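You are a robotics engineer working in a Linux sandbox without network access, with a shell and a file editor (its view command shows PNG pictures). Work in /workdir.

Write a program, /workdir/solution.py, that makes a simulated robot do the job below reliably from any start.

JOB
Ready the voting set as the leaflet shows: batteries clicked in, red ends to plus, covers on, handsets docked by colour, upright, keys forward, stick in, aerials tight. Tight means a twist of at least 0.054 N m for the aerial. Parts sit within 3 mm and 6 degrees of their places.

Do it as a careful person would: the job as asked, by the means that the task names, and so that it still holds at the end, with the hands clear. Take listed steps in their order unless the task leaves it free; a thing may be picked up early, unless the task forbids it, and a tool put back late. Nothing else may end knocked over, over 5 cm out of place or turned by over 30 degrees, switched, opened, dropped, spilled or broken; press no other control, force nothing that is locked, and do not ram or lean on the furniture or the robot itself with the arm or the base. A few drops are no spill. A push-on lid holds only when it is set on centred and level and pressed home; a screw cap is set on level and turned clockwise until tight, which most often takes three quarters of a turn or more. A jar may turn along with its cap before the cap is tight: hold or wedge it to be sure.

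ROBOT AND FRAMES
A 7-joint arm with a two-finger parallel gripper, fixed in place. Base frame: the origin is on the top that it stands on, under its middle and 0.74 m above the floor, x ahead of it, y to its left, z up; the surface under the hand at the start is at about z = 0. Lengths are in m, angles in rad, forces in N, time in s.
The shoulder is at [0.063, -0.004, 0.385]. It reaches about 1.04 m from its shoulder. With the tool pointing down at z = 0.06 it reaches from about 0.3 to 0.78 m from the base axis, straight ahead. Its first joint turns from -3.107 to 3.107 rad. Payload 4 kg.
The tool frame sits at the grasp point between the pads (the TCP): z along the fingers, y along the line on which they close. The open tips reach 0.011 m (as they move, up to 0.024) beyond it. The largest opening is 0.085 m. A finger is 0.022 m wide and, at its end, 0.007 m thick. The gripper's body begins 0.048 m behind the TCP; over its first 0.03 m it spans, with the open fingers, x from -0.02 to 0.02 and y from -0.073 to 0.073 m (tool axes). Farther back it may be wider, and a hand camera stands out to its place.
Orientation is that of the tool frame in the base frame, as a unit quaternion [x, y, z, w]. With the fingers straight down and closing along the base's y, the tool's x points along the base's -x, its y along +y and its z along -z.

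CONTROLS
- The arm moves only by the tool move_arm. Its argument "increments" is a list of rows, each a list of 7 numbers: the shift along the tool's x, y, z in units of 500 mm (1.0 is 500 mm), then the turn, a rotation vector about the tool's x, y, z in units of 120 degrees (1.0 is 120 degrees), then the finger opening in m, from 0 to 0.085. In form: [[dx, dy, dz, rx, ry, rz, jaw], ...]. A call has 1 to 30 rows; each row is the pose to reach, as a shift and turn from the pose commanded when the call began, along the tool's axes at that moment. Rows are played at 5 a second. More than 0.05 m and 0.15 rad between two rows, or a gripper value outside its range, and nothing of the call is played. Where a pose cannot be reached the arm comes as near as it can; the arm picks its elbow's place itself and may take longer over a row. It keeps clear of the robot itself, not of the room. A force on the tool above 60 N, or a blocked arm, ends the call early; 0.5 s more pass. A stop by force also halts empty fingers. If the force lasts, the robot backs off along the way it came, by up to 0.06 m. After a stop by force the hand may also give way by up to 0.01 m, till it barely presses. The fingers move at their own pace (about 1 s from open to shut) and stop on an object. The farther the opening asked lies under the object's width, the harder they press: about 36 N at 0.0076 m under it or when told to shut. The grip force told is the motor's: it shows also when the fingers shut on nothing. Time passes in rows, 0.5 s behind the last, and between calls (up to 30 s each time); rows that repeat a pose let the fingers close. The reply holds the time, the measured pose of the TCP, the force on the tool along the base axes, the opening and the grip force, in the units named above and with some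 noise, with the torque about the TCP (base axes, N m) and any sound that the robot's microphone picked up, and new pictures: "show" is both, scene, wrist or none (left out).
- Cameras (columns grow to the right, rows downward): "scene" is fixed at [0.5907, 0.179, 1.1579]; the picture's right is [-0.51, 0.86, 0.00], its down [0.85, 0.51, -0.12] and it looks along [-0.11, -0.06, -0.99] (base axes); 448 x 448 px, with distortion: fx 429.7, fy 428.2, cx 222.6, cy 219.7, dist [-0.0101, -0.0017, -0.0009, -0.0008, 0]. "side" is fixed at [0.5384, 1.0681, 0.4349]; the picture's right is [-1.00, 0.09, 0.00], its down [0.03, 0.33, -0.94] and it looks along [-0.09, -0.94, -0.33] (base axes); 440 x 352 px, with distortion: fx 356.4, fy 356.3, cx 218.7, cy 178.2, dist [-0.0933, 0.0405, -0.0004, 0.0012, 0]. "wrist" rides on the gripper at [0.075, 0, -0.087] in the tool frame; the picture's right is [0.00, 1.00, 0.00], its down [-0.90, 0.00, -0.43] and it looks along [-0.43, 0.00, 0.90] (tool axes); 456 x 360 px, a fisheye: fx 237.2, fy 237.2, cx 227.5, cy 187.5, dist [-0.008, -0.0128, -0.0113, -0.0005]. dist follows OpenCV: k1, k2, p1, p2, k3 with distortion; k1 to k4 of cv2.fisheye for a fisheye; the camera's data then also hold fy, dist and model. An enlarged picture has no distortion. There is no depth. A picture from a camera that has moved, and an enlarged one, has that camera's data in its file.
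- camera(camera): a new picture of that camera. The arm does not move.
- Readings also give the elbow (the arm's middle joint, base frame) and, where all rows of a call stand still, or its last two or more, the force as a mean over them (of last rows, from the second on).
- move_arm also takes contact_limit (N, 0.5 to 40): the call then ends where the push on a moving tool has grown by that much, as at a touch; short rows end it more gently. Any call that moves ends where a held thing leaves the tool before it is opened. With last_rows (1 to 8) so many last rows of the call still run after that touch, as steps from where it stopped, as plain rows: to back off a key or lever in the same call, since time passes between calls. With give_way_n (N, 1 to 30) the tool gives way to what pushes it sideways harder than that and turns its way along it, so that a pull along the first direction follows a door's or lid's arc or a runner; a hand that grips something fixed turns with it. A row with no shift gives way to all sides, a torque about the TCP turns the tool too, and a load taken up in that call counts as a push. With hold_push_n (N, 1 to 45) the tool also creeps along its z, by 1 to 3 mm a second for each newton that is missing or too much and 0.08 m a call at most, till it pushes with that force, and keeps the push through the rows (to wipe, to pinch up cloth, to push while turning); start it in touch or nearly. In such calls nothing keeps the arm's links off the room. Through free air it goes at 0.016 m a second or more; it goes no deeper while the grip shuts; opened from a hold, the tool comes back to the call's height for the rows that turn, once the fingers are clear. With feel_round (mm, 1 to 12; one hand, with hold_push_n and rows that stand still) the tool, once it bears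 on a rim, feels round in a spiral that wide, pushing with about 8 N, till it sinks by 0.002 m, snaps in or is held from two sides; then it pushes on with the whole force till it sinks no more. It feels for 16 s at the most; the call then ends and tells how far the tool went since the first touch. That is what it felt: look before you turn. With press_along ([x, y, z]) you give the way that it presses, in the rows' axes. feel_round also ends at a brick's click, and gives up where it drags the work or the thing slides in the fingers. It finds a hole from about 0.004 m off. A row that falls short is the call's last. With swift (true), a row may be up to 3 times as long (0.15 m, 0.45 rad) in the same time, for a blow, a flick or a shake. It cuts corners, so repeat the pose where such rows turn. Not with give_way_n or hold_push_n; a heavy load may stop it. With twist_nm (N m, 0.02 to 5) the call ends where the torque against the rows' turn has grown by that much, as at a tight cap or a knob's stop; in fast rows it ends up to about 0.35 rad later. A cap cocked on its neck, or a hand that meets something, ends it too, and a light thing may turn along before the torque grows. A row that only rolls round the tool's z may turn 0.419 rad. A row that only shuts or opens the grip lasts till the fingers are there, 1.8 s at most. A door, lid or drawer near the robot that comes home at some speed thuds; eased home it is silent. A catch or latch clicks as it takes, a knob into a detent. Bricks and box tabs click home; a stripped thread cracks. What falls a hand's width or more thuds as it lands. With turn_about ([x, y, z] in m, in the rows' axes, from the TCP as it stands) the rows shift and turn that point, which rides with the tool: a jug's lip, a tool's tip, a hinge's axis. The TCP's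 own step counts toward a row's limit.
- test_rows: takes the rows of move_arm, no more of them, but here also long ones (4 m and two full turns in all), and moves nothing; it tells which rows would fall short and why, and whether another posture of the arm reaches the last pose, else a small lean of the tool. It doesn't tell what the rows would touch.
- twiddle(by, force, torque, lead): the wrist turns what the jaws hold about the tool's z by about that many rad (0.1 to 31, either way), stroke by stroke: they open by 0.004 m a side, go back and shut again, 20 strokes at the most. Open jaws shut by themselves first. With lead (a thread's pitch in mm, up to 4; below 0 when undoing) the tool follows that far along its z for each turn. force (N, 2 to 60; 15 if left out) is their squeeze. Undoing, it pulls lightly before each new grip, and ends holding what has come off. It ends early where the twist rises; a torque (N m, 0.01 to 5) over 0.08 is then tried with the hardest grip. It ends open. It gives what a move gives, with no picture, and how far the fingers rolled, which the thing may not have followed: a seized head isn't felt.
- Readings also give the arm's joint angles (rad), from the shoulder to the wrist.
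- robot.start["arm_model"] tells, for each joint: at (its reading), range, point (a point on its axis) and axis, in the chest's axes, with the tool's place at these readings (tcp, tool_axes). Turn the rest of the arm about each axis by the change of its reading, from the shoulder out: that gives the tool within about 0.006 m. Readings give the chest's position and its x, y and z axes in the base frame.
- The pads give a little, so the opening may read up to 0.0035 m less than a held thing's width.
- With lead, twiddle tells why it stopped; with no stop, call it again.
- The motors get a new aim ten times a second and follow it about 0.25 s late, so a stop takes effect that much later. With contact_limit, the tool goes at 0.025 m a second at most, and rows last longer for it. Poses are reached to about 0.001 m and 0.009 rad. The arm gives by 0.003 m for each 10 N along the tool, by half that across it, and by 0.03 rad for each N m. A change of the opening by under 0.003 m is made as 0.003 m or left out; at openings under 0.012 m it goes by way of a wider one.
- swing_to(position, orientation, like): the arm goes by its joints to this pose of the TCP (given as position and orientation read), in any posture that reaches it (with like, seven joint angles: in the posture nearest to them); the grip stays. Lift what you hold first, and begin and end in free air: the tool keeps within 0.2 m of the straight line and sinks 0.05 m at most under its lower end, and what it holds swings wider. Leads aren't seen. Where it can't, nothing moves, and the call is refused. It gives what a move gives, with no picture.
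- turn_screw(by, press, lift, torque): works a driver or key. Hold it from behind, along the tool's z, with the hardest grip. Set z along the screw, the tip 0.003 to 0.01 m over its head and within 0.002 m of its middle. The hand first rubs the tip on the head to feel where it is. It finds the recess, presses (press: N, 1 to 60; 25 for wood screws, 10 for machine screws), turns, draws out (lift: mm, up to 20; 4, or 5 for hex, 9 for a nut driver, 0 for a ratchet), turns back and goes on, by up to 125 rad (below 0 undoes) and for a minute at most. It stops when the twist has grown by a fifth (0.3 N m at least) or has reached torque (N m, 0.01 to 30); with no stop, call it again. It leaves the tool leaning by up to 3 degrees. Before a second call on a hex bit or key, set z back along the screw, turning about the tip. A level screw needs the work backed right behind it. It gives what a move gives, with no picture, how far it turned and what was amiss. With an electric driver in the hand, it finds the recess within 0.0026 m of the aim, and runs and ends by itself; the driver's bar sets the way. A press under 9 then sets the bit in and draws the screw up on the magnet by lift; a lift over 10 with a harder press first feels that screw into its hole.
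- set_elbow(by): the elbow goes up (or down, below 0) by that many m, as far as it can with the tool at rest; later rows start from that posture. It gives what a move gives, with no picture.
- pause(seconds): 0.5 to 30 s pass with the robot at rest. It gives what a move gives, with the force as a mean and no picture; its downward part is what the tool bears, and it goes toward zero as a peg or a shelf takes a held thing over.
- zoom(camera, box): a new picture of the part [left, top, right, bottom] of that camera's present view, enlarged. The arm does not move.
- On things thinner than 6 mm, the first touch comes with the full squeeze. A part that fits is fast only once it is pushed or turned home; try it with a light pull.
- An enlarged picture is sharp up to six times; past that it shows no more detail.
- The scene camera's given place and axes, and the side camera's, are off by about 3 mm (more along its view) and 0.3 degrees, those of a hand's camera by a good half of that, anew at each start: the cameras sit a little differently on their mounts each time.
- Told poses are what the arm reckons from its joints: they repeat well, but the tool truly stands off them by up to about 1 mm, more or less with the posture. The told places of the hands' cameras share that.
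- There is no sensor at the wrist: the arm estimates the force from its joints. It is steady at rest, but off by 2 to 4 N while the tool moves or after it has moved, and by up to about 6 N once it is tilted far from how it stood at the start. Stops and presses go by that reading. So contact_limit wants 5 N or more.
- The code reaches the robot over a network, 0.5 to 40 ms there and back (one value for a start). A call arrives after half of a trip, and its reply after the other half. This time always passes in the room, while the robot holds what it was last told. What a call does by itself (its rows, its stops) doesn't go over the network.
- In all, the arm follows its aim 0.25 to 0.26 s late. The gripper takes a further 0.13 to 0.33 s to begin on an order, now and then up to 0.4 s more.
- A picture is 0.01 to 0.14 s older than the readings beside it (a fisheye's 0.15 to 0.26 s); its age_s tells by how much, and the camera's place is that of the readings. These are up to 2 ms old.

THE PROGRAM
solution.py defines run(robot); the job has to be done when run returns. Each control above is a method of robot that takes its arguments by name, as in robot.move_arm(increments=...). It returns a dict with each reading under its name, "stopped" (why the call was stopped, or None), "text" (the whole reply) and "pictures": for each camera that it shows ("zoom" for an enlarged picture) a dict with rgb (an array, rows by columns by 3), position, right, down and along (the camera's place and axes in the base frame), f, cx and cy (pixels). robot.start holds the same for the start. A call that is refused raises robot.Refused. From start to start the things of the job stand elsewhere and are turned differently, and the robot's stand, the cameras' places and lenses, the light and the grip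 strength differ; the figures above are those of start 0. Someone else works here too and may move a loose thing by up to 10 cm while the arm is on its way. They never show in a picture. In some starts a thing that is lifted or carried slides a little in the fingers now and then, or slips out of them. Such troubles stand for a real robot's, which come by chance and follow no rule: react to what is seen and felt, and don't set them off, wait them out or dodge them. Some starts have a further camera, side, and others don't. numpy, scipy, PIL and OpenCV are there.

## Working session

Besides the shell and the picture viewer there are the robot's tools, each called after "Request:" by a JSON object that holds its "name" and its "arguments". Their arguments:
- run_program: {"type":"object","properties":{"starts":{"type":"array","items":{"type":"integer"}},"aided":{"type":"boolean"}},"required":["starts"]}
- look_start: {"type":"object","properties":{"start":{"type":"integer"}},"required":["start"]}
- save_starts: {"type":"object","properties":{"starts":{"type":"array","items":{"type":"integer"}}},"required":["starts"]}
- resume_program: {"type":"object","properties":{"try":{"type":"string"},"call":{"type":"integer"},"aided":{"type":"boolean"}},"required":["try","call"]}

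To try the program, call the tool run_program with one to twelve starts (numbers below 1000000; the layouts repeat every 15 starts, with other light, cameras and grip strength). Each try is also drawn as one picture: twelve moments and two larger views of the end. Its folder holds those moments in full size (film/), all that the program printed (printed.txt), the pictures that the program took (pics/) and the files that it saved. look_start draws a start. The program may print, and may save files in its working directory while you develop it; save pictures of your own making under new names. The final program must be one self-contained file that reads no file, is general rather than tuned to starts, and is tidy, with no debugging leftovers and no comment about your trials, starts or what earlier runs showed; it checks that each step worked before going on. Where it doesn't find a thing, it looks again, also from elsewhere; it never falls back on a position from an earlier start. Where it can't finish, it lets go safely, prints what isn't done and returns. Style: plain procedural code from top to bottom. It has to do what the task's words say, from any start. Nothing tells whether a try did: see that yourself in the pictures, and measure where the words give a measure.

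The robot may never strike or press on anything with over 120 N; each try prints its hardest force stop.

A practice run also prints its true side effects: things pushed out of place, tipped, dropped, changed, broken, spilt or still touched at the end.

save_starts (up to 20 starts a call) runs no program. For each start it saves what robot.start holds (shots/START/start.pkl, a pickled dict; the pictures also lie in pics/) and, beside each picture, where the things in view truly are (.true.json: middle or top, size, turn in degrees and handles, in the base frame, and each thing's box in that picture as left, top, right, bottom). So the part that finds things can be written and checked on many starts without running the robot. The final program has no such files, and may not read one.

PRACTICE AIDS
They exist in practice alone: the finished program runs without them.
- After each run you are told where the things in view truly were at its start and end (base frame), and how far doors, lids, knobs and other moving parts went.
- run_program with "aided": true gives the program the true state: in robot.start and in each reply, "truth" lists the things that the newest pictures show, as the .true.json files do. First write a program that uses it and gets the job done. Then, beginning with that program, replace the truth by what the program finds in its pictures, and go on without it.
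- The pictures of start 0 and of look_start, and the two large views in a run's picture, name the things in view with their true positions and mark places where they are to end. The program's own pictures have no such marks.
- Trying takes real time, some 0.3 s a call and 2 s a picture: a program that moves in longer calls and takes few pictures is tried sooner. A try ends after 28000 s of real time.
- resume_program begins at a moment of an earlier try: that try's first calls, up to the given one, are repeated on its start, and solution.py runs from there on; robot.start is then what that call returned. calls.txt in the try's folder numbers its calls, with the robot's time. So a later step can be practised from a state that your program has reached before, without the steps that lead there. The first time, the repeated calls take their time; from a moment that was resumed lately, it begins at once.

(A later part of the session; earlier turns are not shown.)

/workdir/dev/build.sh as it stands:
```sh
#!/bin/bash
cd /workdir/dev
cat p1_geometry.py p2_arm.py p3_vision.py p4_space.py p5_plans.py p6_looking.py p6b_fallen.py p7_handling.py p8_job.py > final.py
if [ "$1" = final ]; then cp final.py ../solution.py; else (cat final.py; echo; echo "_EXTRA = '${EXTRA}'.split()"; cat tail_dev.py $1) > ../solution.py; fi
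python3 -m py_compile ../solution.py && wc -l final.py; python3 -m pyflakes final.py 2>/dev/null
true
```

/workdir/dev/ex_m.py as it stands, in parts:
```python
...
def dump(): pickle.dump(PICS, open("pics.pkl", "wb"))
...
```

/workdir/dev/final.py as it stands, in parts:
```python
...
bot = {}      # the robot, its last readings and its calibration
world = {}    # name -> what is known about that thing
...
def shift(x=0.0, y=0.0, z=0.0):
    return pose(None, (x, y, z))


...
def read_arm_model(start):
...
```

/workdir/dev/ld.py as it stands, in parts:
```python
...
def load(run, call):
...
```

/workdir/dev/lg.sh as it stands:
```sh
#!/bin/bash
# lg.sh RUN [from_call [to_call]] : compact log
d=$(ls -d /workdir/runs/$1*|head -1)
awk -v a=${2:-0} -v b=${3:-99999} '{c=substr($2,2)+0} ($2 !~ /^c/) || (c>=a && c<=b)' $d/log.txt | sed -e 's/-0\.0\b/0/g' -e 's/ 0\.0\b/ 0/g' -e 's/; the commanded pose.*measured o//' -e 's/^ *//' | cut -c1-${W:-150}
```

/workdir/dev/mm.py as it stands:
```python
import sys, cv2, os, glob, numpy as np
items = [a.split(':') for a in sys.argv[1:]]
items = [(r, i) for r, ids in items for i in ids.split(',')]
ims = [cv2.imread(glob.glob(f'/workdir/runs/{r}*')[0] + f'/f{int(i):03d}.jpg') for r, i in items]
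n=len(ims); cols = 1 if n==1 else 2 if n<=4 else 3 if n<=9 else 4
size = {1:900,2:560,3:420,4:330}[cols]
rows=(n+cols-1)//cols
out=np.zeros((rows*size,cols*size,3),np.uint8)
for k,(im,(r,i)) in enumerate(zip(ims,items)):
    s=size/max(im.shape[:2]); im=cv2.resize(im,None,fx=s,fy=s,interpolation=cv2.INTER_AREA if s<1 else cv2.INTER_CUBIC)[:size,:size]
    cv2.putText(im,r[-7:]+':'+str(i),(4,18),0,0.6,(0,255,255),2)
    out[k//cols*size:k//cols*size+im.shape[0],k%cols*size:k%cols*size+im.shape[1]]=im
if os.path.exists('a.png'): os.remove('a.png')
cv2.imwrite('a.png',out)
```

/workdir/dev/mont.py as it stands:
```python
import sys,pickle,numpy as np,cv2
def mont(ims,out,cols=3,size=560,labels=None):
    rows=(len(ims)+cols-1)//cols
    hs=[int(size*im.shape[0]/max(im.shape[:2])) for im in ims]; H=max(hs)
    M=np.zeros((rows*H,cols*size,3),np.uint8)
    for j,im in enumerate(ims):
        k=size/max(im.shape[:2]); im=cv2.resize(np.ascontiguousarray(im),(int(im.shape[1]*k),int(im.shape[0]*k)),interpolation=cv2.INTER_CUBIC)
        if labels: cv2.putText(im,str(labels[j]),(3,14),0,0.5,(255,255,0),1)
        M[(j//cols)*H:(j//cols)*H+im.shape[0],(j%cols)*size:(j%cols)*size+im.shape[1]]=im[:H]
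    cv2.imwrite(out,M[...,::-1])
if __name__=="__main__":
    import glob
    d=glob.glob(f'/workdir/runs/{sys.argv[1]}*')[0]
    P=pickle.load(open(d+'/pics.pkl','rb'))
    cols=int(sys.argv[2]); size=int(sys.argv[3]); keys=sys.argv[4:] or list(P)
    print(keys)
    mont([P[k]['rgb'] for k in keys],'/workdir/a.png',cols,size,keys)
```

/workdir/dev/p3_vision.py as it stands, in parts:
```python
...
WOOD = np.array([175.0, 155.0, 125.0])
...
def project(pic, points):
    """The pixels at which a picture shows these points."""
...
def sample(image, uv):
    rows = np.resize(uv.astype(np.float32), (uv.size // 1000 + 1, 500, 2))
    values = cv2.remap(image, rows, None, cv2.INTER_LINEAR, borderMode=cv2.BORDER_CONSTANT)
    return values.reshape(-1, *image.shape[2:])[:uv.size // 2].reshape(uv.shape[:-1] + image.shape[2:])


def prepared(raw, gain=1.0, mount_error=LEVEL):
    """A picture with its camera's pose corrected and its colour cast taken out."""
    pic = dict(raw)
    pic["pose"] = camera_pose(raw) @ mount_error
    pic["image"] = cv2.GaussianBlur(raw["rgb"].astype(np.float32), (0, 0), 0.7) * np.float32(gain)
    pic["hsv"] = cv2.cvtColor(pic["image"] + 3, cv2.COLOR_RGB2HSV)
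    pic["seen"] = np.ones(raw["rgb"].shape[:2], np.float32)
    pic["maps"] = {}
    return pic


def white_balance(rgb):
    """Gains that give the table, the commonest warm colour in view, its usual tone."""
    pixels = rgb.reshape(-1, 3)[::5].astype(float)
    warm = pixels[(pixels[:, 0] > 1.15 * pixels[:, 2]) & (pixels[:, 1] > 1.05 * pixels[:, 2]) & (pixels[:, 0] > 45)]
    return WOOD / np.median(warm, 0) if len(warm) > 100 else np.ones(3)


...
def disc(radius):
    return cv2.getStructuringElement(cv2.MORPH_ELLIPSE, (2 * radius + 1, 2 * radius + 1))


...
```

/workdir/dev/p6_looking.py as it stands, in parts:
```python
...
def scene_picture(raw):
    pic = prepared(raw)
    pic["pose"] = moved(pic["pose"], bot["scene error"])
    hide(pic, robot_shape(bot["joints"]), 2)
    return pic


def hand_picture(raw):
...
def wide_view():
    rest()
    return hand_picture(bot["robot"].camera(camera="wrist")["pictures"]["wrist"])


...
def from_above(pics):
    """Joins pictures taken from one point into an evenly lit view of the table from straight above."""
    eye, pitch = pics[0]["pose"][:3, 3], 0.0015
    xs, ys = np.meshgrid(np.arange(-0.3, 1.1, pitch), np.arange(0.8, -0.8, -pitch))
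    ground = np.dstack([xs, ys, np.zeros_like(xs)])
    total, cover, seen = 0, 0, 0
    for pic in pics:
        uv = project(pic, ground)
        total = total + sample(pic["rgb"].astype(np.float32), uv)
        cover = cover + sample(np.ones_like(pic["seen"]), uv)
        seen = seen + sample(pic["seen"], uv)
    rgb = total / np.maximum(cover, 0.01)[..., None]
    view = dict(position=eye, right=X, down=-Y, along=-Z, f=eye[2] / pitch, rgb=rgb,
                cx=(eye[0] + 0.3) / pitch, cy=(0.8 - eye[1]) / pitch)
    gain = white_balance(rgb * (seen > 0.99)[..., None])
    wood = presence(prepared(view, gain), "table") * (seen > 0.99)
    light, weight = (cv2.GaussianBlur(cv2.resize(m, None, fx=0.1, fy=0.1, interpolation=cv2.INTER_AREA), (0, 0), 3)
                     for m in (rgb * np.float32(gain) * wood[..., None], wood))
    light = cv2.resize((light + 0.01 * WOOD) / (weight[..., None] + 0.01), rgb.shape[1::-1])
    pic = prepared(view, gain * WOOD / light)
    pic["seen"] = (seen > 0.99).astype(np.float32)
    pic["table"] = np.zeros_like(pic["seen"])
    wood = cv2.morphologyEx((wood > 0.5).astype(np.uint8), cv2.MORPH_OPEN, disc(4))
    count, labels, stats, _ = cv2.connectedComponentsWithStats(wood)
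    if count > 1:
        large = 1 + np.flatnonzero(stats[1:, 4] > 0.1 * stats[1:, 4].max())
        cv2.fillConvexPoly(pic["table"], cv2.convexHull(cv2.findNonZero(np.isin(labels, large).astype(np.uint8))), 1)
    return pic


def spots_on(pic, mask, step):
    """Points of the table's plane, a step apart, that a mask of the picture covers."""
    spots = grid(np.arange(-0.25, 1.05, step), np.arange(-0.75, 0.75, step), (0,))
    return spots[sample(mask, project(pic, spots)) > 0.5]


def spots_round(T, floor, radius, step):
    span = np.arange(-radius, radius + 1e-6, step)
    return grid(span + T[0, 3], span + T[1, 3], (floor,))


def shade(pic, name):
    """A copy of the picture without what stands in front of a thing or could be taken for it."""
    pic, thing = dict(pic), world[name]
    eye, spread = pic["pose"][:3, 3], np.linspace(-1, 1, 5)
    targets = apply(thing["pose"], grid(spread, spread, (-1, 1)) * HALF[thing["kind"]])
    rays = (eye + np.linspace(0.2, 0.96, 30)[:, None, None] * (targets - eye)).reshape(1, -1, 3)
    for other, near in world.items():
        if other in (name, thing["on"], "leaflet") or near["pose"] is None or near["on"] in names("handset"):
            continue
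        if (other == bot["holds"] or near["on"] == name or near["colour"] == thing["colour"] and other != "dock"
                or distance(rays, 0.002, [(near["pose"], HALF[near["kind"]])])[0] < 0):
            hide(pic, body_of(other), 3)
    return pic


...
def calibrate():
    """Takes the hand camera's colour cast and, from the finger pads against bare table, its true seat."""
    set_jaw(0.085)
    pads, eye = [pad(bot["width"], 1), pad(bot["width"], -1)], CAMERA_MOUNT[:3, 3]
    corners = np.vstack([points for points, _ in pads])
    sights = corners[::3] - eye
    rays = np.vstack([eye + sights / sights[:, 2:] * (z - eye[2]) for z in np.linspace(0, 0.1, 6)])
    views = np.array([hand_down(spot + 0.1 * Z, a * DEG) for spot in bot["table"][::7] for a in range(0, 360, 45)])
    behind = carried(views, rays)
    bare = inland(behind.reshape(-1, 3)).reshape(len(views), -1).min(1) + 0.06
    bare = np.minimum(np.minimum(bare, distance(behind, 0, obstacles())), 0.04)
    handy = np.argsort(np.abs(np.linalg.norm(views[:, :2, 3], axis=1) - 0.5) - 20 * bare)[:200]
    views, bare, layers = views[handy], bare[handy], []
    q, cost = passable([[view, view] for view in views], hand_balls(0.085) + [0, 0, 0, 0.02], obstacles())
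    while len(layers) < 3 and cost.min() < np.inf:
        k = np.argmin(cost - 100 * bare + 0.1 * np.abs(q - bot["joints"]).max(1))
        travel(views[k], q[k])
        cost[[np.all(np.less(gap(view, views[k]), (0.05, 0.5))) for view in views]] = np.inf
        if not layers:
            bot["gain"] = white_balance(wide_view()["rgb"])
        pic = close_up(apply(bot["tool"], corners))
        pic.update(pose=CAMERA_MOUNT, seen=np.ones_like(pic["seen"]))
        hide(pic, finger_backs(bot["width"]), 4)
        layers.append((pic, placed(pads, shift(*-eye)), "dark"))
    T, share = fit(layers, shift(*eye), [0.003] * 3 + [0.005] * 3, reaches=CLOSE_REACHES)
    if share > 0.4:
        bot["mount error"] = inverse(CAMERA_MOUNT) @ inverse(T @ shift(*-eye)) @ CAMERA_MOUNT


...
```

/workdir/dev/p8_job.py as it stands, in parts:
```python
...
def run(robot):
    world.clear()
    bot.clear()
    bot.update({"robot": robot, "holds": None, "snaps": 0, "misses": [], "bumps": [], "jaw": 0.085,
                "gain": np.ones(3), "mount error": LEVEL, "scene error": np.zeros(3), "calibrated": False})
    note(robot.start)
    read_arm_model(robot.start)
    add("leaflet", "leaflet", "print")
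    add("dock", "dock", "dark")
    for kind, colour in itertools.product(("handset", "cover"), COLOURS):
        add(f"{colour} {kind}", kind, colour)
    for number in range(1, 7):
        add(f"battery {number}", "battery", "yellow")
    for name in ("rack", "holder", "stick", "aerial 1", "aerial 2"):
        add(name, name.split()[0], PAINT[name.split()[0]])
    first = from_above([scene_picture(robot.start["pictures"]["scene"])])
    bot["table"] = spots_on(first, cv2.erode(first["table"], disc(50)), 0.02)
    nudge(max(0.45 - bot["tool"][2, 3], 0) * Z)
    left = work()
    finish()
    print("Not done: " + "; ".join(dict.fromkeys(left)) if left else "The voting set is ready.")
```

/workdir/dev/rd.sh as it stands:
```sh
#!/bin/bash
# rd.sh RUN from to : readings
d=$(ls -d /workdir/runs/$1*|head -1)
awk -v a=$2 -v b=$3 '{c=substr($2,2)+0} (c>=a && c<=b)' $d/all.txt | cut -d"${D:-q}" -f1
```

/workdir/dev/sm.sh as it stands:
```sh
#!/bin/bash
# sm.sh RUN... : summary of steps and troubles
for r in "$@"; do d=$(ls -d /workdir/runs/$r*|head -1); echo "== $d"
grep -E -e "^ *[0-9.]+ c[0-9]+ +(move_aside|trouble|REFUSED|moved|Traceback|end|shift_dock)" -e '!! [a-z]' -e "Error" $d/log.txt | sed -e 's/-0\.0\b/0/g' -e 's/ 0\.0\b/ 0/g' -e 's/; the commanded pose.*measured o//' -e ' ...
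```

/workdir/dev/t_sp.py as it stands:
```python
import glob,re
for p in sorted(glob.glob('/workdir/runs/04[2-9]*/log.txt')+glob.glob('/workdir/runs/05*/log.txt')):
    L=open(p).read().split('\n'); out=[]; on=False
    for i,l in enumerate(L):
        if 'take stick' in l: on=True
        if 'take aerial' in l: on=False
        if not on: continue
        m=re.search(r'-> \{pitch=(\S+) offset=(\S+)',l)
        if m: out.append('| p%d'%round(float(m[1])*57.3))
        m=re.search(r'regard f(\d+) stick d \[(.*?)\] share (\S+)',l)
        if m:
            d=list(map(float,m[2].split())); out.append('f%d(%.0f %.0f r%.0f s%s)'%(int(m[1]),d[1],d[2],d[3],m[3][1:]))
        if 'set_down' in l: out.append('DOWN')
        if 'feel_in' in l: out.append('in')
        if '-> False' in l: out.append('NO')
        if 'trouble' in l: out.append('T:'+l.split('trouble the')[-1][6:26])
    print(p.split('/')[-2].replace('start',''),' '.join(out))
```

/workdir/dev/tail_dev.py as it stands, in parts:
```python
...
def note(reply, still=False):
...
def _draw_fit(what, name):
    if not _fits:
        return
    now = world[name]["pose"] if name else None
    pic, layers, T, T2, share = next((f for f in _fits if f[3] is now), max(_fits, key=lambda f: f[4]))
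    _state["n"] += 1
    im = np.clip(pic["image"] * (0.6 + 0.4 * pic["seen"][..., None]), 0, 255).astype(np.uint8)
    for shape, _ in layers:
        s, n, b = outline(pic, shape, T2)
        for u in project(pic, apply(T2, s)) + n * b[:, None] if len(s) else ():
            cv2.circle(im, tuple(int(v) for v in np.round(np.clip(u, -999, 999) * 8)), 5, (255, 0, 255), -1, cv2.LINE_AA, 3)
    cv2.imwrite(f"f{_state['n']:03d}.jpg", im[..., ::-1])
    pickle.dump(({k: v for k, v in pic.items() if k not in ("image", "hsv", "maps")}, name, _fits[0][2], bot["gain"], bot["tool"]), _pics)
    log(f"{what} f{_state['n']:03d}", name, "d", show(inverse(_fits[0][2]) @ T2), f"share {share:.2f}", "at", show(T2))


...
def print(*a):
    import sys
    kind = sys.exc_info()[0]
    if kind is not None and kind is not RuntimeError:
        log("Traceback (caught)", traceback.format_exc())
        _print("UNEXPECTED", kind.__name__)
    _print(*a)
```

```bash
cd /workdir/dev; cp p3_vision.py old1/p3_before_wb.py; cp p6_looking.py old1/p6_before_wb.py; cp p8_job.py old1/p8_before_wb.py; python3 - <<'E'
def sub(f, old, new):
    s=open(f).read(); assert s.count(old)==1,(f,old,s.count(old)); open(f,'w').write(s.replace(old,new))
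sub('p3_vision.py','''    pic["image"] = cv2.GaussianBlur(raw["rgb"].astype(np.float32), (0, 0), 0.7) * np.float32(gain)
''','''    pic["sharp"] = raw["rgb"].astype(np.float32) * np.float32(gain)
    pic["image"] = cv2.GaussianBlur(pic["sharp"], (0, 0), 0.7)
''')
sub('p3_vision.py','''def white_balance(rgb):
    """Gains that give the table, the commonest warm colour in view, its usual tone."""
''','''def table_gain(pic, spots):
    """Gains that give the table its usual tone, from spots on it most of which are bare."""
    uv = project(pic, spots)
    uv = uv[sample(pic["seen"], uv) > 0.99]
    return WOOD / np.median(sample(pic["image"], uv), 0) if len(uv) > 20 else np.ones(3)


def white_balance(rgb):
    """The same for a roughly balanced picture, in which the table is the commonest warm colour."""
''')
sub('p6_looking.py','''    pic = prepared(raw)
    pic["pose"] = moved''','''    pic = prepared(raw, bot["scene gain"])
    pic["pose"] = moved''')
sub('p6_looking.py','sample(pic["rgb"].astype(np.float32), uv)','sample(pic["sharp"], uv)')
sub('p6_looking.py','''bot["gain"] = white_balance(wide_view()["rgb"])''','''bot["gain"] = bot["gain"] * white_balance(wide_view()["image"])''')
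sub('p6_looking.py','''def shade(pic, name):''','''def first_look(pictures):
    """Takes the cameras' colour casts and the table's extent from the pictures of the start."""
    scene = scene_picture(pictures["scene"])
    eye, sight = scene["pose"][:3, 3], scene["pose"][:3, 2]
    bot["scene gain"] = table_gain(scene, spots_round(shift(*eye - sight * eye[2] / sight[2]), 0, 0.25, 0.01))
    top = from_above([scene_picture(pictures["scene"])])
    bot["table"] = spots_on(top, cv2.erode(top["table"], disc(50)), 0.02)
    bot["gain"] = table_gain(hand_picture(pictures["wrist"]), bot["table"])


def shade(pic, name):''')
sub('p8_job.py','''    first = from_above([scene_picture(robot.start["pictures"]["scene"])])
    bot["table"] = spots_on(first, cv2.erode(first["table"], disc(50)), 0.02)
''','''    first_look(robot.start["pictures"])
''')
sub('p8_job.py','''"misses": [], "bumps": [], "jaw": 0.085,
                "gain": np.ones(3), "mount error"''','''"misses": [], "bumps": [], "jaw": 0.085,
                "gain": 1.0, "scene gain": 1.0, "mount error"''')
E
grep -n '"scene gain": 1.0' -B1 -A2 p8_job.py; sed -n 120,260p tail_dev.py; grep -n "def note" -A28 p4_space.py
```

```text
330-    bot.update({"robot": robot, "holds": None, "snaps": 0, "misses": [], "bumps": [], "jaw": 0.085,
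331:                "gain": 1.0, "scene gain": 1.0, "mount error": LEVEL, "scene error": np.zeros(3), "calibrated": False})
332-    note(robot.start)
333-    read_arm_model(robot.start)


_look_around = look_around


def look_around():
    before = {n: t["pose"] for n, t in world.items()}
    _look_around()
    for n, T in before.items():
        if T is not None and not world[n]["on"] and (gap(T, world[n]["pose"])[0] > 0.004 or gap(T, world[n]["pose"])[1] > 0.08):
            log("moved", n, show(inverse(T) @ world[n]["pose"]))


_low_way = low_way


def low_way(goal, q):
    t0 = time.process_time()
    way = _low_way(goal, q)
    if way is None:
        log("NO LOW WAY", show(bot["tool"]), show(goal))
    else:
        P = np.array(way)[:, :3, 3]
        log("low way len %.2f top %.3f %.1fs" % (np.linalg.norm(np.diff(P, axis=0), axis=1).sum(), P[:, 2].max(), time.process_time() - t0), "q", np.round(q, 2).tolist())
    return way


_follow = follow


def follow(way):
    r = _follow(way)
    log("followed", "miss %.4f" % gap(bot["tool"], way[-1])[0], "q", np.round(bot["joints"], 2).tolist())
    return r


_top_mark = top_mark


def top_mark(pic, name, T):
    r = _top_mark(pic, name, T)
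    _state["marks"] = _state.get("marks", []) + [r]
    if len(_state["marks"]) == 2:
        log("top lead %.2f" % (_state["marks"][0] - r))
        _state["marks"] = []
    return r


_fallen_pose = fallen_pose
_falls = open("falls.pkl", "wb")


def fallen_pose(pics, name, spots):
    state = pickle.dumps(({k: v for k, v in bot.items() if k != "robot"}, world))
    t0 = time.process_time()
    T = _fallen_pose(pics, name, spots)
    _state["n"] += 1
    ims = []
    for pic in pics:
        im = np.clip(pic["image"] * (0.6 + 0.4 * pic["seen"][..., None]), 0, 255).astype(np.uint8)
        if T is not None:
            for P, _ in placed(SHAPES[world[name]["kind"]], T):
                cv2.polylines(im, [cv2.convexHull(project(pic, P).astype(np.int32))], True, (255, 0, 255), 1)
            for k, c in ((0, (255, 0, 0)), (2, (0, 255, 255))):
                a, b = project(pic, apply(T, [(0, 0, 0), np.eye(3)[k] * 0.02])).astype(int)
                cv2.line(im, tuple(map(int, a)), tuple(map(int, b)), c, 1)
            if len(pics) == 1 and "table" in pic:
                u, v = np.clip(project(pic, T[:3, 3]).astype(int), 100, 830)
                im = im[v - 100:v + 100, u - 100:u + 100]
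        ims.append(cv2.resize(im, (500, 500)))
    ims and cv2.imwrite(f"f{_state['n']:03d}.jpg", np.hstack(ims)[..., ::-1])
    truth = [t for t in _state.get("truth", []) if world[name]["kind"] in t["name"] and (world[name]["colour"] not in COLOURS or world[name]["colour"] in t["name"])]
    near = (T if T is not None else world[name]["last"])[:3, 3]
    truth = min(truth, key=lambda t: np.linalg.norm(t["centre"] - near)) if truth else None
    log(f"fallen f{_state['n']:03d}", name, show(T), "yaw %.0f tilt %.0f" % (yaw_of(T) / DEG, np.arccos(np.clip(T[2, 2], -1, 1)) / DEG) if T is not None else "",
        "truth", truth and (truth["centre"], truth["yaw"], truth["tilt"]), "%.1fs" % (time.process_time() - t0))
    pickle.dump(([{k: (v.astype(np.float16) if k in ("image", "seen") else v) for k, v in pic.items() if k not in ("hsv", "maps", "rgb", "table")} for pic in pics], name, spots.astype(np.float32), state, truth), _falls)
    _falls.flush()
    return T


class _Robot:
    def __init__(self, robot):
        self._robot, self.Refused, self.start = robot, robot.Refused, robot.start

    def __getattr__(self, name):
        def call(**k):
            if name in ("move_arm", "swing_to", "twiddle"):
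                pickle.dump(({k: v for k, v in bot.items() if k != "robot"}, world), _states.setdefault("f", open("states.pkl", "wb")) if "f" not in _states else _states["f"])
                pickle.dump(_state["calls"], _states["f"])
            _state["calls"] += 1
            try:
                reply = getattr(self._robot, name)(**k)
                if reply.get("truth"):
                    t = reply["truth"]
                    t = t if isinstance(t, list) else t.get("things", t)
                    _state["truth"] = t + [o for o in _state.get("truth", []) if o["name"] not in [n["name"] for n in t]]
                return reply
            except self.Refused as e:
                log("REFUSED", name, str(e)[:200])
                raise
        return call


_states = {}
_run = run


def run(robot):
    try:
        if robot.start["clock"] == 0:
            pickle.dump(robot.start, open("start.pkl", "wb"))
            _run(_Robot(robot))
        else:
            _resume(_Robot(robot))
    except Exception:
        log(traceback.format_exc())
        print("CRASH", traceback.format_exc()[-300:])
    log("end")
    _all.close()
    _pics.close()
    _falls.close()


def _restore(robot, folder, call, skip_survey=True):
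    import glob, os
    folder = glob.glob("/workdir/runs/" + folder + "*")[0]
    f = open(folder + "/states.pkl", "rb")
    while True:
        try:
            s, c = pickle.load(f), pickle.load(f)
        except Exception:
            break
        if c > call:
            break
        state = s
    bot.update(state[0]); world.update(state[1])
    bot["robot"] = robot
    bot.update({"calibrated": True}); bot.setdefault("misses", []); bot.setdefault("bumps", [])
    global survey
    if skip_survey and not bot['holds'] and not any(t.get('unsure') for t in world.values()):
176:def note(reply, still=False):
177-    """Keeps the readings of a reply."""
178-    bot.update(tool=pose(Rotation.from_quat(reply["orientation"]).as_matrix(), reply["position"]),
179-               joints=np.array(reply["joint angles"]), width=reply["width"], force=np.array(reply["force"]),
180-               stopped=reply["stopped"], still=still)
181-    bot["snaps"] += any(word in line for line in reply["text"].splitlines() if line.startswith("heard")
182-                        for word in ("snap", "click"))
183-    if bot["holds"]:
184-        put(bot["holds"], bot["tool"] @ bot["held"])
185-    return reply
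186-
187-
188-def check_hold():
189-    """Raises trouble if what was held has left the fingers."""
190-    name = bot["holds"]
191-    if name and bot["width"] < bot["held width"] - 0.003:
192-        bot["holds"] = None
193-        lost(name, "slipped out of the fingers")
194-
195-
196-def play(steps, **options):
197-    """Plays steps in the tool frame as rows; tells whether they were stopped."""
198-    rows = [[float(v) for v in (*step[:3, 3] / 0.5, *rotvec(step) / (120 * DEG), bot["jaw"])] for step in steps]
199-    note(bot["robot"].move_arm(increments=rows, **options))
200-    if bot["stopped"] and bot["holds"]:
201-        stopped = bot["stopped"]
202-        note(bot["robot"].pause(seconds=1.0), still=True)
203-        bot["stopped"] = stopped
204-    check_hold()
```

```bash
cd /workdir/dev; sed -i 's/if k not in ("image", "hsv", "maps")/if k not in ("image", "sharp", "hsv", "maps")/; s/if k not in ("hsv", "maps", "rgb", "table")/if k not in ("hsv", "maps", "rgb", "sharp", "table")/' tail_dev.py; ./build.sh; nproc; cat > t_wb2.py <<'E'
import os; os.environ['OMP_NUM_THREADS']='1'; os.environ['OPENBLAS_NUM_THREADS']='1'
from ld import *
import json, itertools, multiprocessing as mp
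cv2.setNumThreads(1)
def one(s):
    st=pickle.load(open(f'../shots/{s}/start.pkl','rb'))
    F.world.clear(); F.bot.clear()
    F.bot.update({"holds": None, "snaps": 0, "misses": [], "bumps": [], "jaw": 0.085,"gain": 1.0, "scene gain": 1.0, "mount error": F.LEVEL, "scene error": np.zeros(3)})
    F.note(st); F.read_arm_model(st); F.first_look(st['pictures'])
    TR=[]
    for c in ('scene','wrist'):
        d=json.load(open(f'../shots/{s}/pics/000_{c}.true.json')); TR+=d if isinstance(d,list) else d['things']
    C=np.array([t['centre'] for t in TR])
    T=F.bot['table']; bare=T[np.linalg.norm(T[:,None,:2]-C[:,:2],axis=2).min(1)>0.09]
    sc=F.scene_picture(st['pictures']['scene']); wr=F.hand_picture(st['pictures']['wrist'])
    r={'s':s,'n':len(T),'sg':F.WOOD/F.bot['scene gain'],'wg':F.WOOD/F.bot['gain'],'se':F.table_gain(sc,bare),'we':F.table_gain(wr,bare)}
    for k,p in (('s',sc),('w',wr)):
        g=cv2.cvtColor(p['rgb'],cv2.COLOR_RGB2GRAY).astype(np.float32)
        uv=F.project(p,bare); uv=uv[F.sample(p['seen'],uv)>0.99]
        r[k+'noise']=np.median(np.abs(F.sample(g-cv2.GaussianBlur(g,(0,0),1.0),np.round(uv))))/np.median(F.sample(g,uv))*100
        gx=np.hypot(cv2.Sobel(g,-1,1,0),cv2.Sobel(g,-1,0,1)); gb=cv2.GaussianBlur(g,(0,0),2); gy=np.hypot(cv2.Sobel(gb,-1,1,0),cv2.Sobel(gb,-1,0,1))
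        r[k+'sharp']=np.percentile(gx,99.5)/np.percentile(gy,99.5)
        r[k+'clip']=np.mean(p['rgb'].max(2)>=254)*100
    return r
if __name__=='__main__':
    S=sorted(int(os.path.basename(p)) for p in glob.glob('../shots/*'))
    R=mp.Pool(4).map(one,S); pickle.dump(R,open('wb.pkl','wb'))
    def ext(label,f):
        o=sorted(R,key=f); print(label,'low',[(r['s'],round(float(f(r)),2)) for r in o[:4]],'med %.2f'%f(o[len(o)//2]),'high',[(r['s'],round(float(f(r)),2)) for r in o[-4:]])
    ext('spots',lambda r:r['n'])
    for k in 'sw':
        ext(k+' level',lambda r:r[k+'g'][1]); ext(k+' r/b',lambda r:r[k+'g'][0]/r[k+'g'][2]); ext(k+' g/b',lambda r:r[k+'g'][1]/r[k+'g'][2]); ext(k+' r/g',lambda r:r[k+'g'][0]/r[k+'g'][1])
        ext(k+' resid level',lambda r:r[k+'e'][1]); ext(k+' resid r/b',lambda r:r[k+'e'][0]/r[k+'e'][2]); ext(k+' noise',lambda r:r[k+'noise']); ext(k+' sharp',lambda r:r[k+'sharp']); ext(k+' clip',lambda r:r[k+'clip'])
E
time python3 t_wb2.py
```

```text
2547 final.py
2
spots low [(20, 1139.0), (5074, 1194.0), (5051, 1279.0), (5059, 1291.0)] med 1572.00 high [(5003, 1921.0), (5009, 1979.0), (16, 2167.0), (5084, 2214.0)]
s level low [(5058, 80.91), (5, 82.0), (5031, 82.31), (2, 84.71)] med 109.38 high [(5017, 137.93), (5032, 149.33), (5055, 149.99), (5001, 164.1)]
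s r/b low [(5002, 1.06), (5059, 1.16), (5014, 1.16), (5041, 1.17)] med 1.38 high [(5071, 1.55), (5015, 1.56), (5058, 1.64), (2, 2.12)]
s g/b low [(5059, 1.13), (5041, 1.13), (5002, 1.14), (35, 1.15)] med 1.24 high [(5048, 1.33), (5071, 1.34), (5058, 1.38), (2, 1.5)]
s r/g low [(5002, 0.93), (5014, 0.99), (5024, 1.01), (5008, 1.02)] med 1.11 high [(5015, 1.18), (5058, 1.19), (13, 1.19), (2, 1.41)]
s resid level low [(5014, 0.77), (20, 0.78), (16, 0.8), (5061, 0.81)] med 0.91 high [(5034, 1.05), (5028, 1.06), (5078, 1.06), (5062, 1.11)]
s resid r/b low [(5014, 0.92), (5078, 0.94), (5062, 0.97), (5064, 0.98)] med 1.03 high [(5061, 1.11), (2005, 1.12), (5083, 1.12), (5038, 1.13)]
s noise low [(5038, 0.92), (5030, 0.92), (6, 0.93), (5061, 0.94)] med 1.25 high [(5028, 1.72), (5058, 1.81), (5080, 1.93), (5023, 2.0)]
s sharp low [(5021, 2.08), (5062, 2.14), (5022, 2.17), (5073, 2.19)] med 2.61 high [(5043, 3.12), (5089, 3.12), (5085, 3.13), (5013, 3.19)]
s clip low [(0, 0.0), (1, 0.0), (2, 0.0), (3, 0.0)] med 0.00 high [(2005, 0.19), (5055, 0.67), (35, 3.35), (5001, 9.8)]
w level low [(2, 91.39), (35, 94.29), (5058, 95.32), (5026, 101.42)] med 130.06 high [(30, 161.07), (5055, 161.92), (5084, 163.24), (5000, 193.61)]
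w r/b low [(151, 0.95), (5012, 1.11), (5050, 1.12), (5089, 1.13)] med 1.32 high [(7, 1.56), (5048, 1.6), (2, 1.61), (5058, 1.63)]
w g/b low [(151, 1.09), (5031, 1.1), (5089, 1.11), (5097, 1.12)] med 1.21 high [(5045, 1.35), (2, 1.35), (5048, 1.38), (5058, 1.38)]
w r/g low [(151, 0.87), (5050, 0.97), (5012, 0.98), (5097, 1.01)] med 1.08 high [(5054, 1.17), (17, 1.18), (5058, 1.18), (2, 1.19)]
w resid level low [(5058, 0.87), (5059, 0.89), (20, 0.91), (5006, 0.92)] med 0.99 high [(5017, 1.05), (5020, 1.05), (2005, 1.08), (5092, 1.14)]
w resid r/b low [(5017, 0.96), (5002, 0.97), (5086, 0.97), (5050, 0.98)] med 1.01 high [(5082, 1.07), (5027, 1.08), (5036, 1.08), (5058, 1.13)]
w noise low [(5082, 0.7), (5043, 0.7), (5093, 0.71), (5057, 0.72)] med 1.07 high [(7, 1.63), (5054, 1.66), (5058, 2.06), (5023, 2.15)]
w sharp low [(19, 1.62), (1004, 1.76), (4, 1.82), (13, 1.83)] med 2.24 high [(7, 2.68), (5046, 2.71), (6, 2.71), (5005, 2.77)]
w clip low [(0, 0.0), (1, 0.0), (2, 0.0), (3, 0.0)] med 0.00 high [(5078, 0.23), (2005, 0.5), (5001, 1.74), (5000, 4.15)]
real	0m43.385s
user	1m19.779s
sys	0m4.329s
```

```bash
cd /workdir/dev; python3 t_sp.py | grep ^051; W=110 ./sm.sh 051_start153 | grep -v twist | head -40; grep -n "trouble" /workdir/runs/051_start153/log.txt
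```

```text
051_147 | p0 f64(0 -0 r1 s.90) in
051_148 | p-15 f69(1 -0 r-3 s.90) in
051_149 | p0 f67(-0 -2 r2 s.85) in
051_150 | p-15 f60(-1 -0 r2 s.94) in
051_151 
051_152 | p0 f86(-0 -0 r-1 s.88) in
051_153 | p0 f87(-0 -0 r-1 s.82) in
051_154 | p15 DOWN f61(-0 -2 r0 s.67) | p0 f63(-0 -0 r-1 s.88) in
051_156 | p-15 f70(1 -1 r-3 s.93) in
051_158 | p0 f62(-1 -1 r2 s.85) in
051_159 | p0 f63(0 -1 r1 s.94) in
051_160 | p0 f60(0 0 r-0 s.81) in
== /workdir/runs/051_start153
188.1 c145 move_aside green handset list
347.1 c281 move_aside blue handset list
391.5 c313 move_aside battery 4 list
470.9 c382 trouble no further battery has been found
583.7 c471 move_aside orange cover list
729.7 c612 trouble the green cover did not click on
752.0 c625 move_aside green cover
831.6 c697 move_aside blue cover list
928.3 c783 move_aside orange handset list
1012.4 c846 !! it sank and bears again, or is held from two sides [] z 141.0 F [1.1, 0, 1.1] w 0.05
1020.0 c854 move_aside green handset list
1129.8 c925 !! it sank and bears again, or is held from two sides [] z 140.5 F [-1.0, -0.8, -0.8] w 0.05
1135.9 c931 move_aside blue handset list
1211.8 c996 !! it sank and bears again, or is held from two sides [] z 141.0 F [0.4, 0.1, 0.7] w 0.05
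1269.3 c1053 move_aside aerial 2 list
1519.9 c1163 !! it sank and bears again, or is held from two sides [] z 136.1 F [-0.5, -0.2, 1.7] w 0.0112
1669.9 c1174 end
181:  470.9 c382   trouble no further battery has been found
276:  729.7 c612   trouble the green cover did not click on
```

```bash
cd /workdir/dev; W=140 ./lg.sh 051_start153 0 30 | head -30; W=140 ./lg.sh 051_start153 378 400; W=140 ./lg.sh 051_start153 570 630; ./rd.sh 051_start153 588 612 | cut -c1-110
```

```text
2.7 c1     survey
11.6 c7      overview f001
24.9 c13     overview f002
29.7 c16     overview f003
35.7 c19     overview f004
49.1 c22     overview f005
56.5 c25     overview f006
61.8 c29     overview f007
468.6 c379     !!  ['heard: snap'] z 42.8 F [-0.1, -0.9, 4.1] w 0
470.0 c381     -> 0.0425
470.9 c382    -> 0.0186
470.9 c382   trouble no further battery has been found
470.9 c382   survey
479.0 c390    overview f035
483.1 c396    overview f036
487.7 c399    overview f037
695.1 c571    regard f054 green cover d [0.0 0.1 -0.2 0 -0.4 -0.1] share 1.00 at [352.6 -291.0 84.6 0.2 -0.4 149.1]
695.1 c573    top lead nan
695.1 c573    locate f055 green handset d [-0.3 -1.5 -0.4 0 0 0.1] share 0.98 at [357.0 -291.5 11.1 0 0 149.6]
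695.1 c573    -> [354.4 -290.0 24.6 0 0 149.6]
695.1 c573   feel_in [353.1 -289.2 28.5 9.1 -2.5 149.3] 0.0035
702.2 c579    press 0.0472 3.5000
706.5 c585     -> 0.0475
706.5 c585    -> True
709.4 c587   press 0.0366 4
715.1 c595    -> 0.0400
715.1 c595   let_go
716.2 c596    -> green cover
716.2 c596   press_home [0.3572, -0.2913, 0.0246] 0.0020
721.3 c601    press 0.0424 47 0.0030
728.7 c611     -> 0.0483
729.7 c612    -> 0.0244
729.7 c612   trouble the green cover did not click on
729.7 c612   survey
734.3 c618    fallen f056 green cover [353.3 -271.5 45.1 26.9 98.9 133.1] yaw 159 tilt 75 truth None 0.9s
734.3 c618    overview f057
734.3 c618    examine green cover
752.0 c625     fallen f058 green cover [354.2 -287.1 26.0 1.4 4.1 -27.8] yaw -28 tilt 4 truth None 1.4s
752.0 c625   move_aside green cover
752.0 c625    take green cover fn
710.1 c588 [358.5 -292.3 42.6 -173.4 47.8 -0.0] F [-0.3, -0.8, 0.6] M [0.09, -0.02, 0.05] w 0.05 36.0 
710.8 c589 [358.7 -292.2 41.4 -173.4 47.8 -0.0] F [-0.6, 0.6, 0.5] M [-0.14, -0.04, 0.05] w 0.05 35.9 
711.5 c590 [359.1 -290.5 40.4 -173.4 47.8 -0.0] F [0.2, -0.2, 0.2] M [-0.04, 0.01, 0.08] w 0.05 36.4 
712.2 c591 [358.9 -290.3 40.3 173.5 -47.9 0.0] F [1.0, -0.7, 1.8] M [-0.13, 0.09, 0.14] w 0.05 36.2 
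713.0 c592 [358.7 -290.0 40.2 173.5 -47.9 -0.2] F [0.6, -0.4, 2.6] M [-0.12, 0.1, 0.1] w 0.05 36.0 
713.7 c593 [358.7 -290.0 40.1 173.5 -47.9 -0.4] F [0.5, 0.1, 4.8] M [-0.15, 0.17, 0.1] w 0.05 36.6 
714.4 c594 [358.8 -290.0 40.0 173.3 -47.8 -0.4] F [-0.3, -1.3, 6.6] M [-0.14, 0.23, 0.16] w 0.05 37.0 
715.1 c595 [358.8 -290.0 40.1 173.5 -47.9 -0.4] F [-0.6, -1.3, 3.2] M [-0.09, 0.12, 0.13] w 0.05 36.2 
716.2 c596 [359.5 -289.6 39.1 -173.3 47.8 -0.2] F [0.2, -1.3, 1.2] M [0.15, -0.02, 0.15] w 0.066 0.2 
717.0 c597 [359.6 -290.0 61.3 -173.2 48.0 -0.2] F [1.2, -0.7, -0.7] M [0.18, 0.27, -0.08] w 0.066 0.1 
718.7 c598 [359.2 -289.8 60.4 -173.2 48.0 -0.2] F [1.0, 1.0, 0.2] M [-0.09, 0.22, -0.03] w 0.0 26.9 
719.4 c599 [357.3 -291.3 56.9 -173.2 48.0 -0.2] F [-0.7, -2.0, 0.3] M [0.34, -0.05, 0.09] w 0.0 26.7 
720.3 c600 [357.0 -291.1 51.7 173.0 -47.6 0.0] F [0.3, -0.4, 0.3] M [0.1, 0.1, 0.1] w 0.0 26.6 
721.3 c601 [357.0 -291.1 51.7 173.4 -47.4 0.4] F [0.9, -1.1, -0.3] M [0.11, 0.2, 0.04] w 0.0 26.3 
722.0 c602 [357.3 -291.0 49.8 173.3 -47.7 0.4] F [-0.4, -0.1, 4.6] M [0.07, 0.19, 0.06] w 0.0 26.5 
722.7 c603 [357.3 -291.0 49.5 173.3 -47.7 0.4] F [-1.3, 0.4, 10.2] M [0.1, 0.2, 0.05] w 0.0 27.3 
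723.4 c604 [357.4 -290.8 48.8 173.4 -47.4 0.5] F [-0.2, 0.7, 15.2] M [0.24, 0.24, 0.05] w 0.0 26.6 
724.1 c605 [357.4 -290.9 48.7 173.5 -47.5 0.4] F [-1.9, 1.9, 21.4] M [0.3, 0.31, 0.08] w 0.0 27.0 
725.0 c606 [357.5 -291.1 48.6 173.6 -47.5 0.7] F [-0.5, 2.3, 27.2] M [0.27, 0.28, 0.03] w 0.0 26.8 
725.7 c607 [357.6 -291.2 48.5 173.4 -47.4 0.5] F [-2.7, 1.5, 34.2] M [0.26, 0.35, 0.09] w 0.0 26.5 
726.4 c608 [357.6 -291.2 48.5 173.3 -47.4 0.7] F [-2.9, 0.9, 39.9] M [0.21, 0.4, 0.1] w 0.0 27.0 
727.1 c609 [357.7 -291.3 48.4 173.4 -47.4 0.9] F [-2.9, 2.5, 46.5] M [0.3, 0.38, 0.08] w 0.0 26.5 
727.8 c610 [357.7 -291.4 48.3 173.3 -47.4 1.3] F [-1.0, 2.5, 52.2] M [0.32, 0.49, 0.08] w 0.0 26.8 
728.7 c611 [358.0 -291.5 48.8 173.3 -47.7 0.4] F [-0.6, -1.6, 12.7] M [0.1, 0.23, 0.08] w 0.0 26.9 
729.7 c612 [356.7 -290.8 88.5 173.5 -47.5 0.4] F [0.3, -1.6, -0.2] M [0.2, 0.09, 0.01] w 0.0 27.2 
```

```bash
cd /workdir/dev; python3 mm.py 051_start153:1,2,35,37,54,55,58; ./rd.sh 051_start153 574 588 | cut -c1-110; W=140 ./lg.sh 051_start153 396 412;  W=140 ./lg.sh 051_start153 548 571
```

```text
696.0 c574 [355.8 -291.1 103.3 -171.6 46.9 10.7] F [0.5, -1.1, 1.1] M [-0.04, 0.0, 0.13] w 0.05 36.7 
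698.5 c575 [355.9 -291.3 54.4 -171.4 46.8 10.0] F [0.9, -0.2, 0.4] M [0.11, 0.07, 0.04] w 0.05 36.7 
699.5 c576 [355.5 -290.0 52.0 -171.3 46.8 11.4] F [-0.1, -0.7, 0.3] M [0.17, -0.09, -0.02] w 0.05 37.0 
700.4 c577 [355.2 -291.4 53.4 -171.0 46.7 9.6] F [0.8, 0.4, -0.9] M [0.04, 0.15, -0.1] w 0.05 36.5 
701.3 c578 [355.3 -290.8 52.0 -172.1 47.2 9.7] F [0.7, -0.6, 0.5] M [0.2, 0.01, -0.04] w 0.05 36.5 
702.2 c579 [355.3 -290.8 53.2 -171.7 47.1 10.0] F [-0.5, -0.7, -0.3] M [0.17, -0.08, -0.19] w 0.05 36.0 
702.9 c580 [355.4 -290.7 51.7 -171.7 47.1 10.2] F [0.1, -0.5, -0.7] M [0.13, -0.01, -0.16] w 0.05 36.8 
703.6 c581 [355.2 -290.7 50.8 -171.7 47.1 10.0] F [0.7, -0.5, 1.2] M [0.07, 0.08, -0.11] w 0.05 36.5 
704.4 c582 [355.2 -290.7 51.0 -171.7 47.1 10.0] F [0.6, -0.4, 1.2] M [0.06, 0.06, -0.12] w 0.05 36.4 
705.1 c583 [355.4 -290.8 49.8 -171.7 47.1 10.0] F [0.0, 0.7, 2.2] M [-0.07, -0.04, -0.05] w 0.05 36.0 
705.8 c584 [355.2 -290.7 48.8 -171.7 47.1 10.0] F [0.6, -0.9, 0.8] M [0.22, 0.06, -0.05] w 0.05 35.8 
706.5 c585 [355.3 -290.8 47.5 -171.7 47.1 10.0] F [-0.7, -0.4, 0.0] M [0.12, -0.1, -0.07] w 0.05 36.2 
708.0 c586 [359.9 -293.5 46.8 -171.5 46.8 10.7] F [1.1, -2.5, -1.5] M [0.27, 0.22, -0.11] w 0.05 36.5 
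709.4 c587 [358.4 -292.2 43.6 -173.4 47.8 -0.0] F [0.1, -2.4, 1.1] M [0.28, 0.05, -0.02] w 0.05 36.2 
710.1 c588 [358.5 -292.3 42.6 -173.4 47.8 -0.0] F [-0.3, -0.8, 0.6] M [0.09, -0.02, 0.05] w 0.05 36.0 
483.1 c396    overview f036
487.7 c399    overview f037
493.6 c402    overview f038
506.9 c405    overview f039
514.3 c408    overview f040
519.6 c412    overview f041
668.2 c550     !!  ['heard: snap'] z 46.5 F [-0.2, -2.3, 15.9] w 0
669.6 c552     -> 0.0464
670.5 c553    -> 0.0225
670.5 c553   take green cover fn
675.7 c558    locate f053 green cover d [0.5 0.5 -0.1 0 0 0.2] share 0.99 at [562.7 153.2 5.4 0 0 -116.2]
687.3 c567    -> {pitch=0.000 offset=0.000 width=0.050 opening=0.066 cost=0.001 total=0.088}
687.3 c567   line_up fn green handset
687.3 c567    low way len 0.50 top 0.108 0.6s q [-0.79, 0.73, 0, 1.97, 0, 0.45, 0.25]
694.1 c569    followed miss 0.0009 q [-0.61, 0.74, 0.25, 1.98, -0.39, 0.47, 0.61]
695.1 c571    regard f054 green cover d [0.0 0.1 -0.2 0 -0.4 -0.1] share 1.00 at [352.6 -291.0 84.6 0.2 -0.4 149.1]
```

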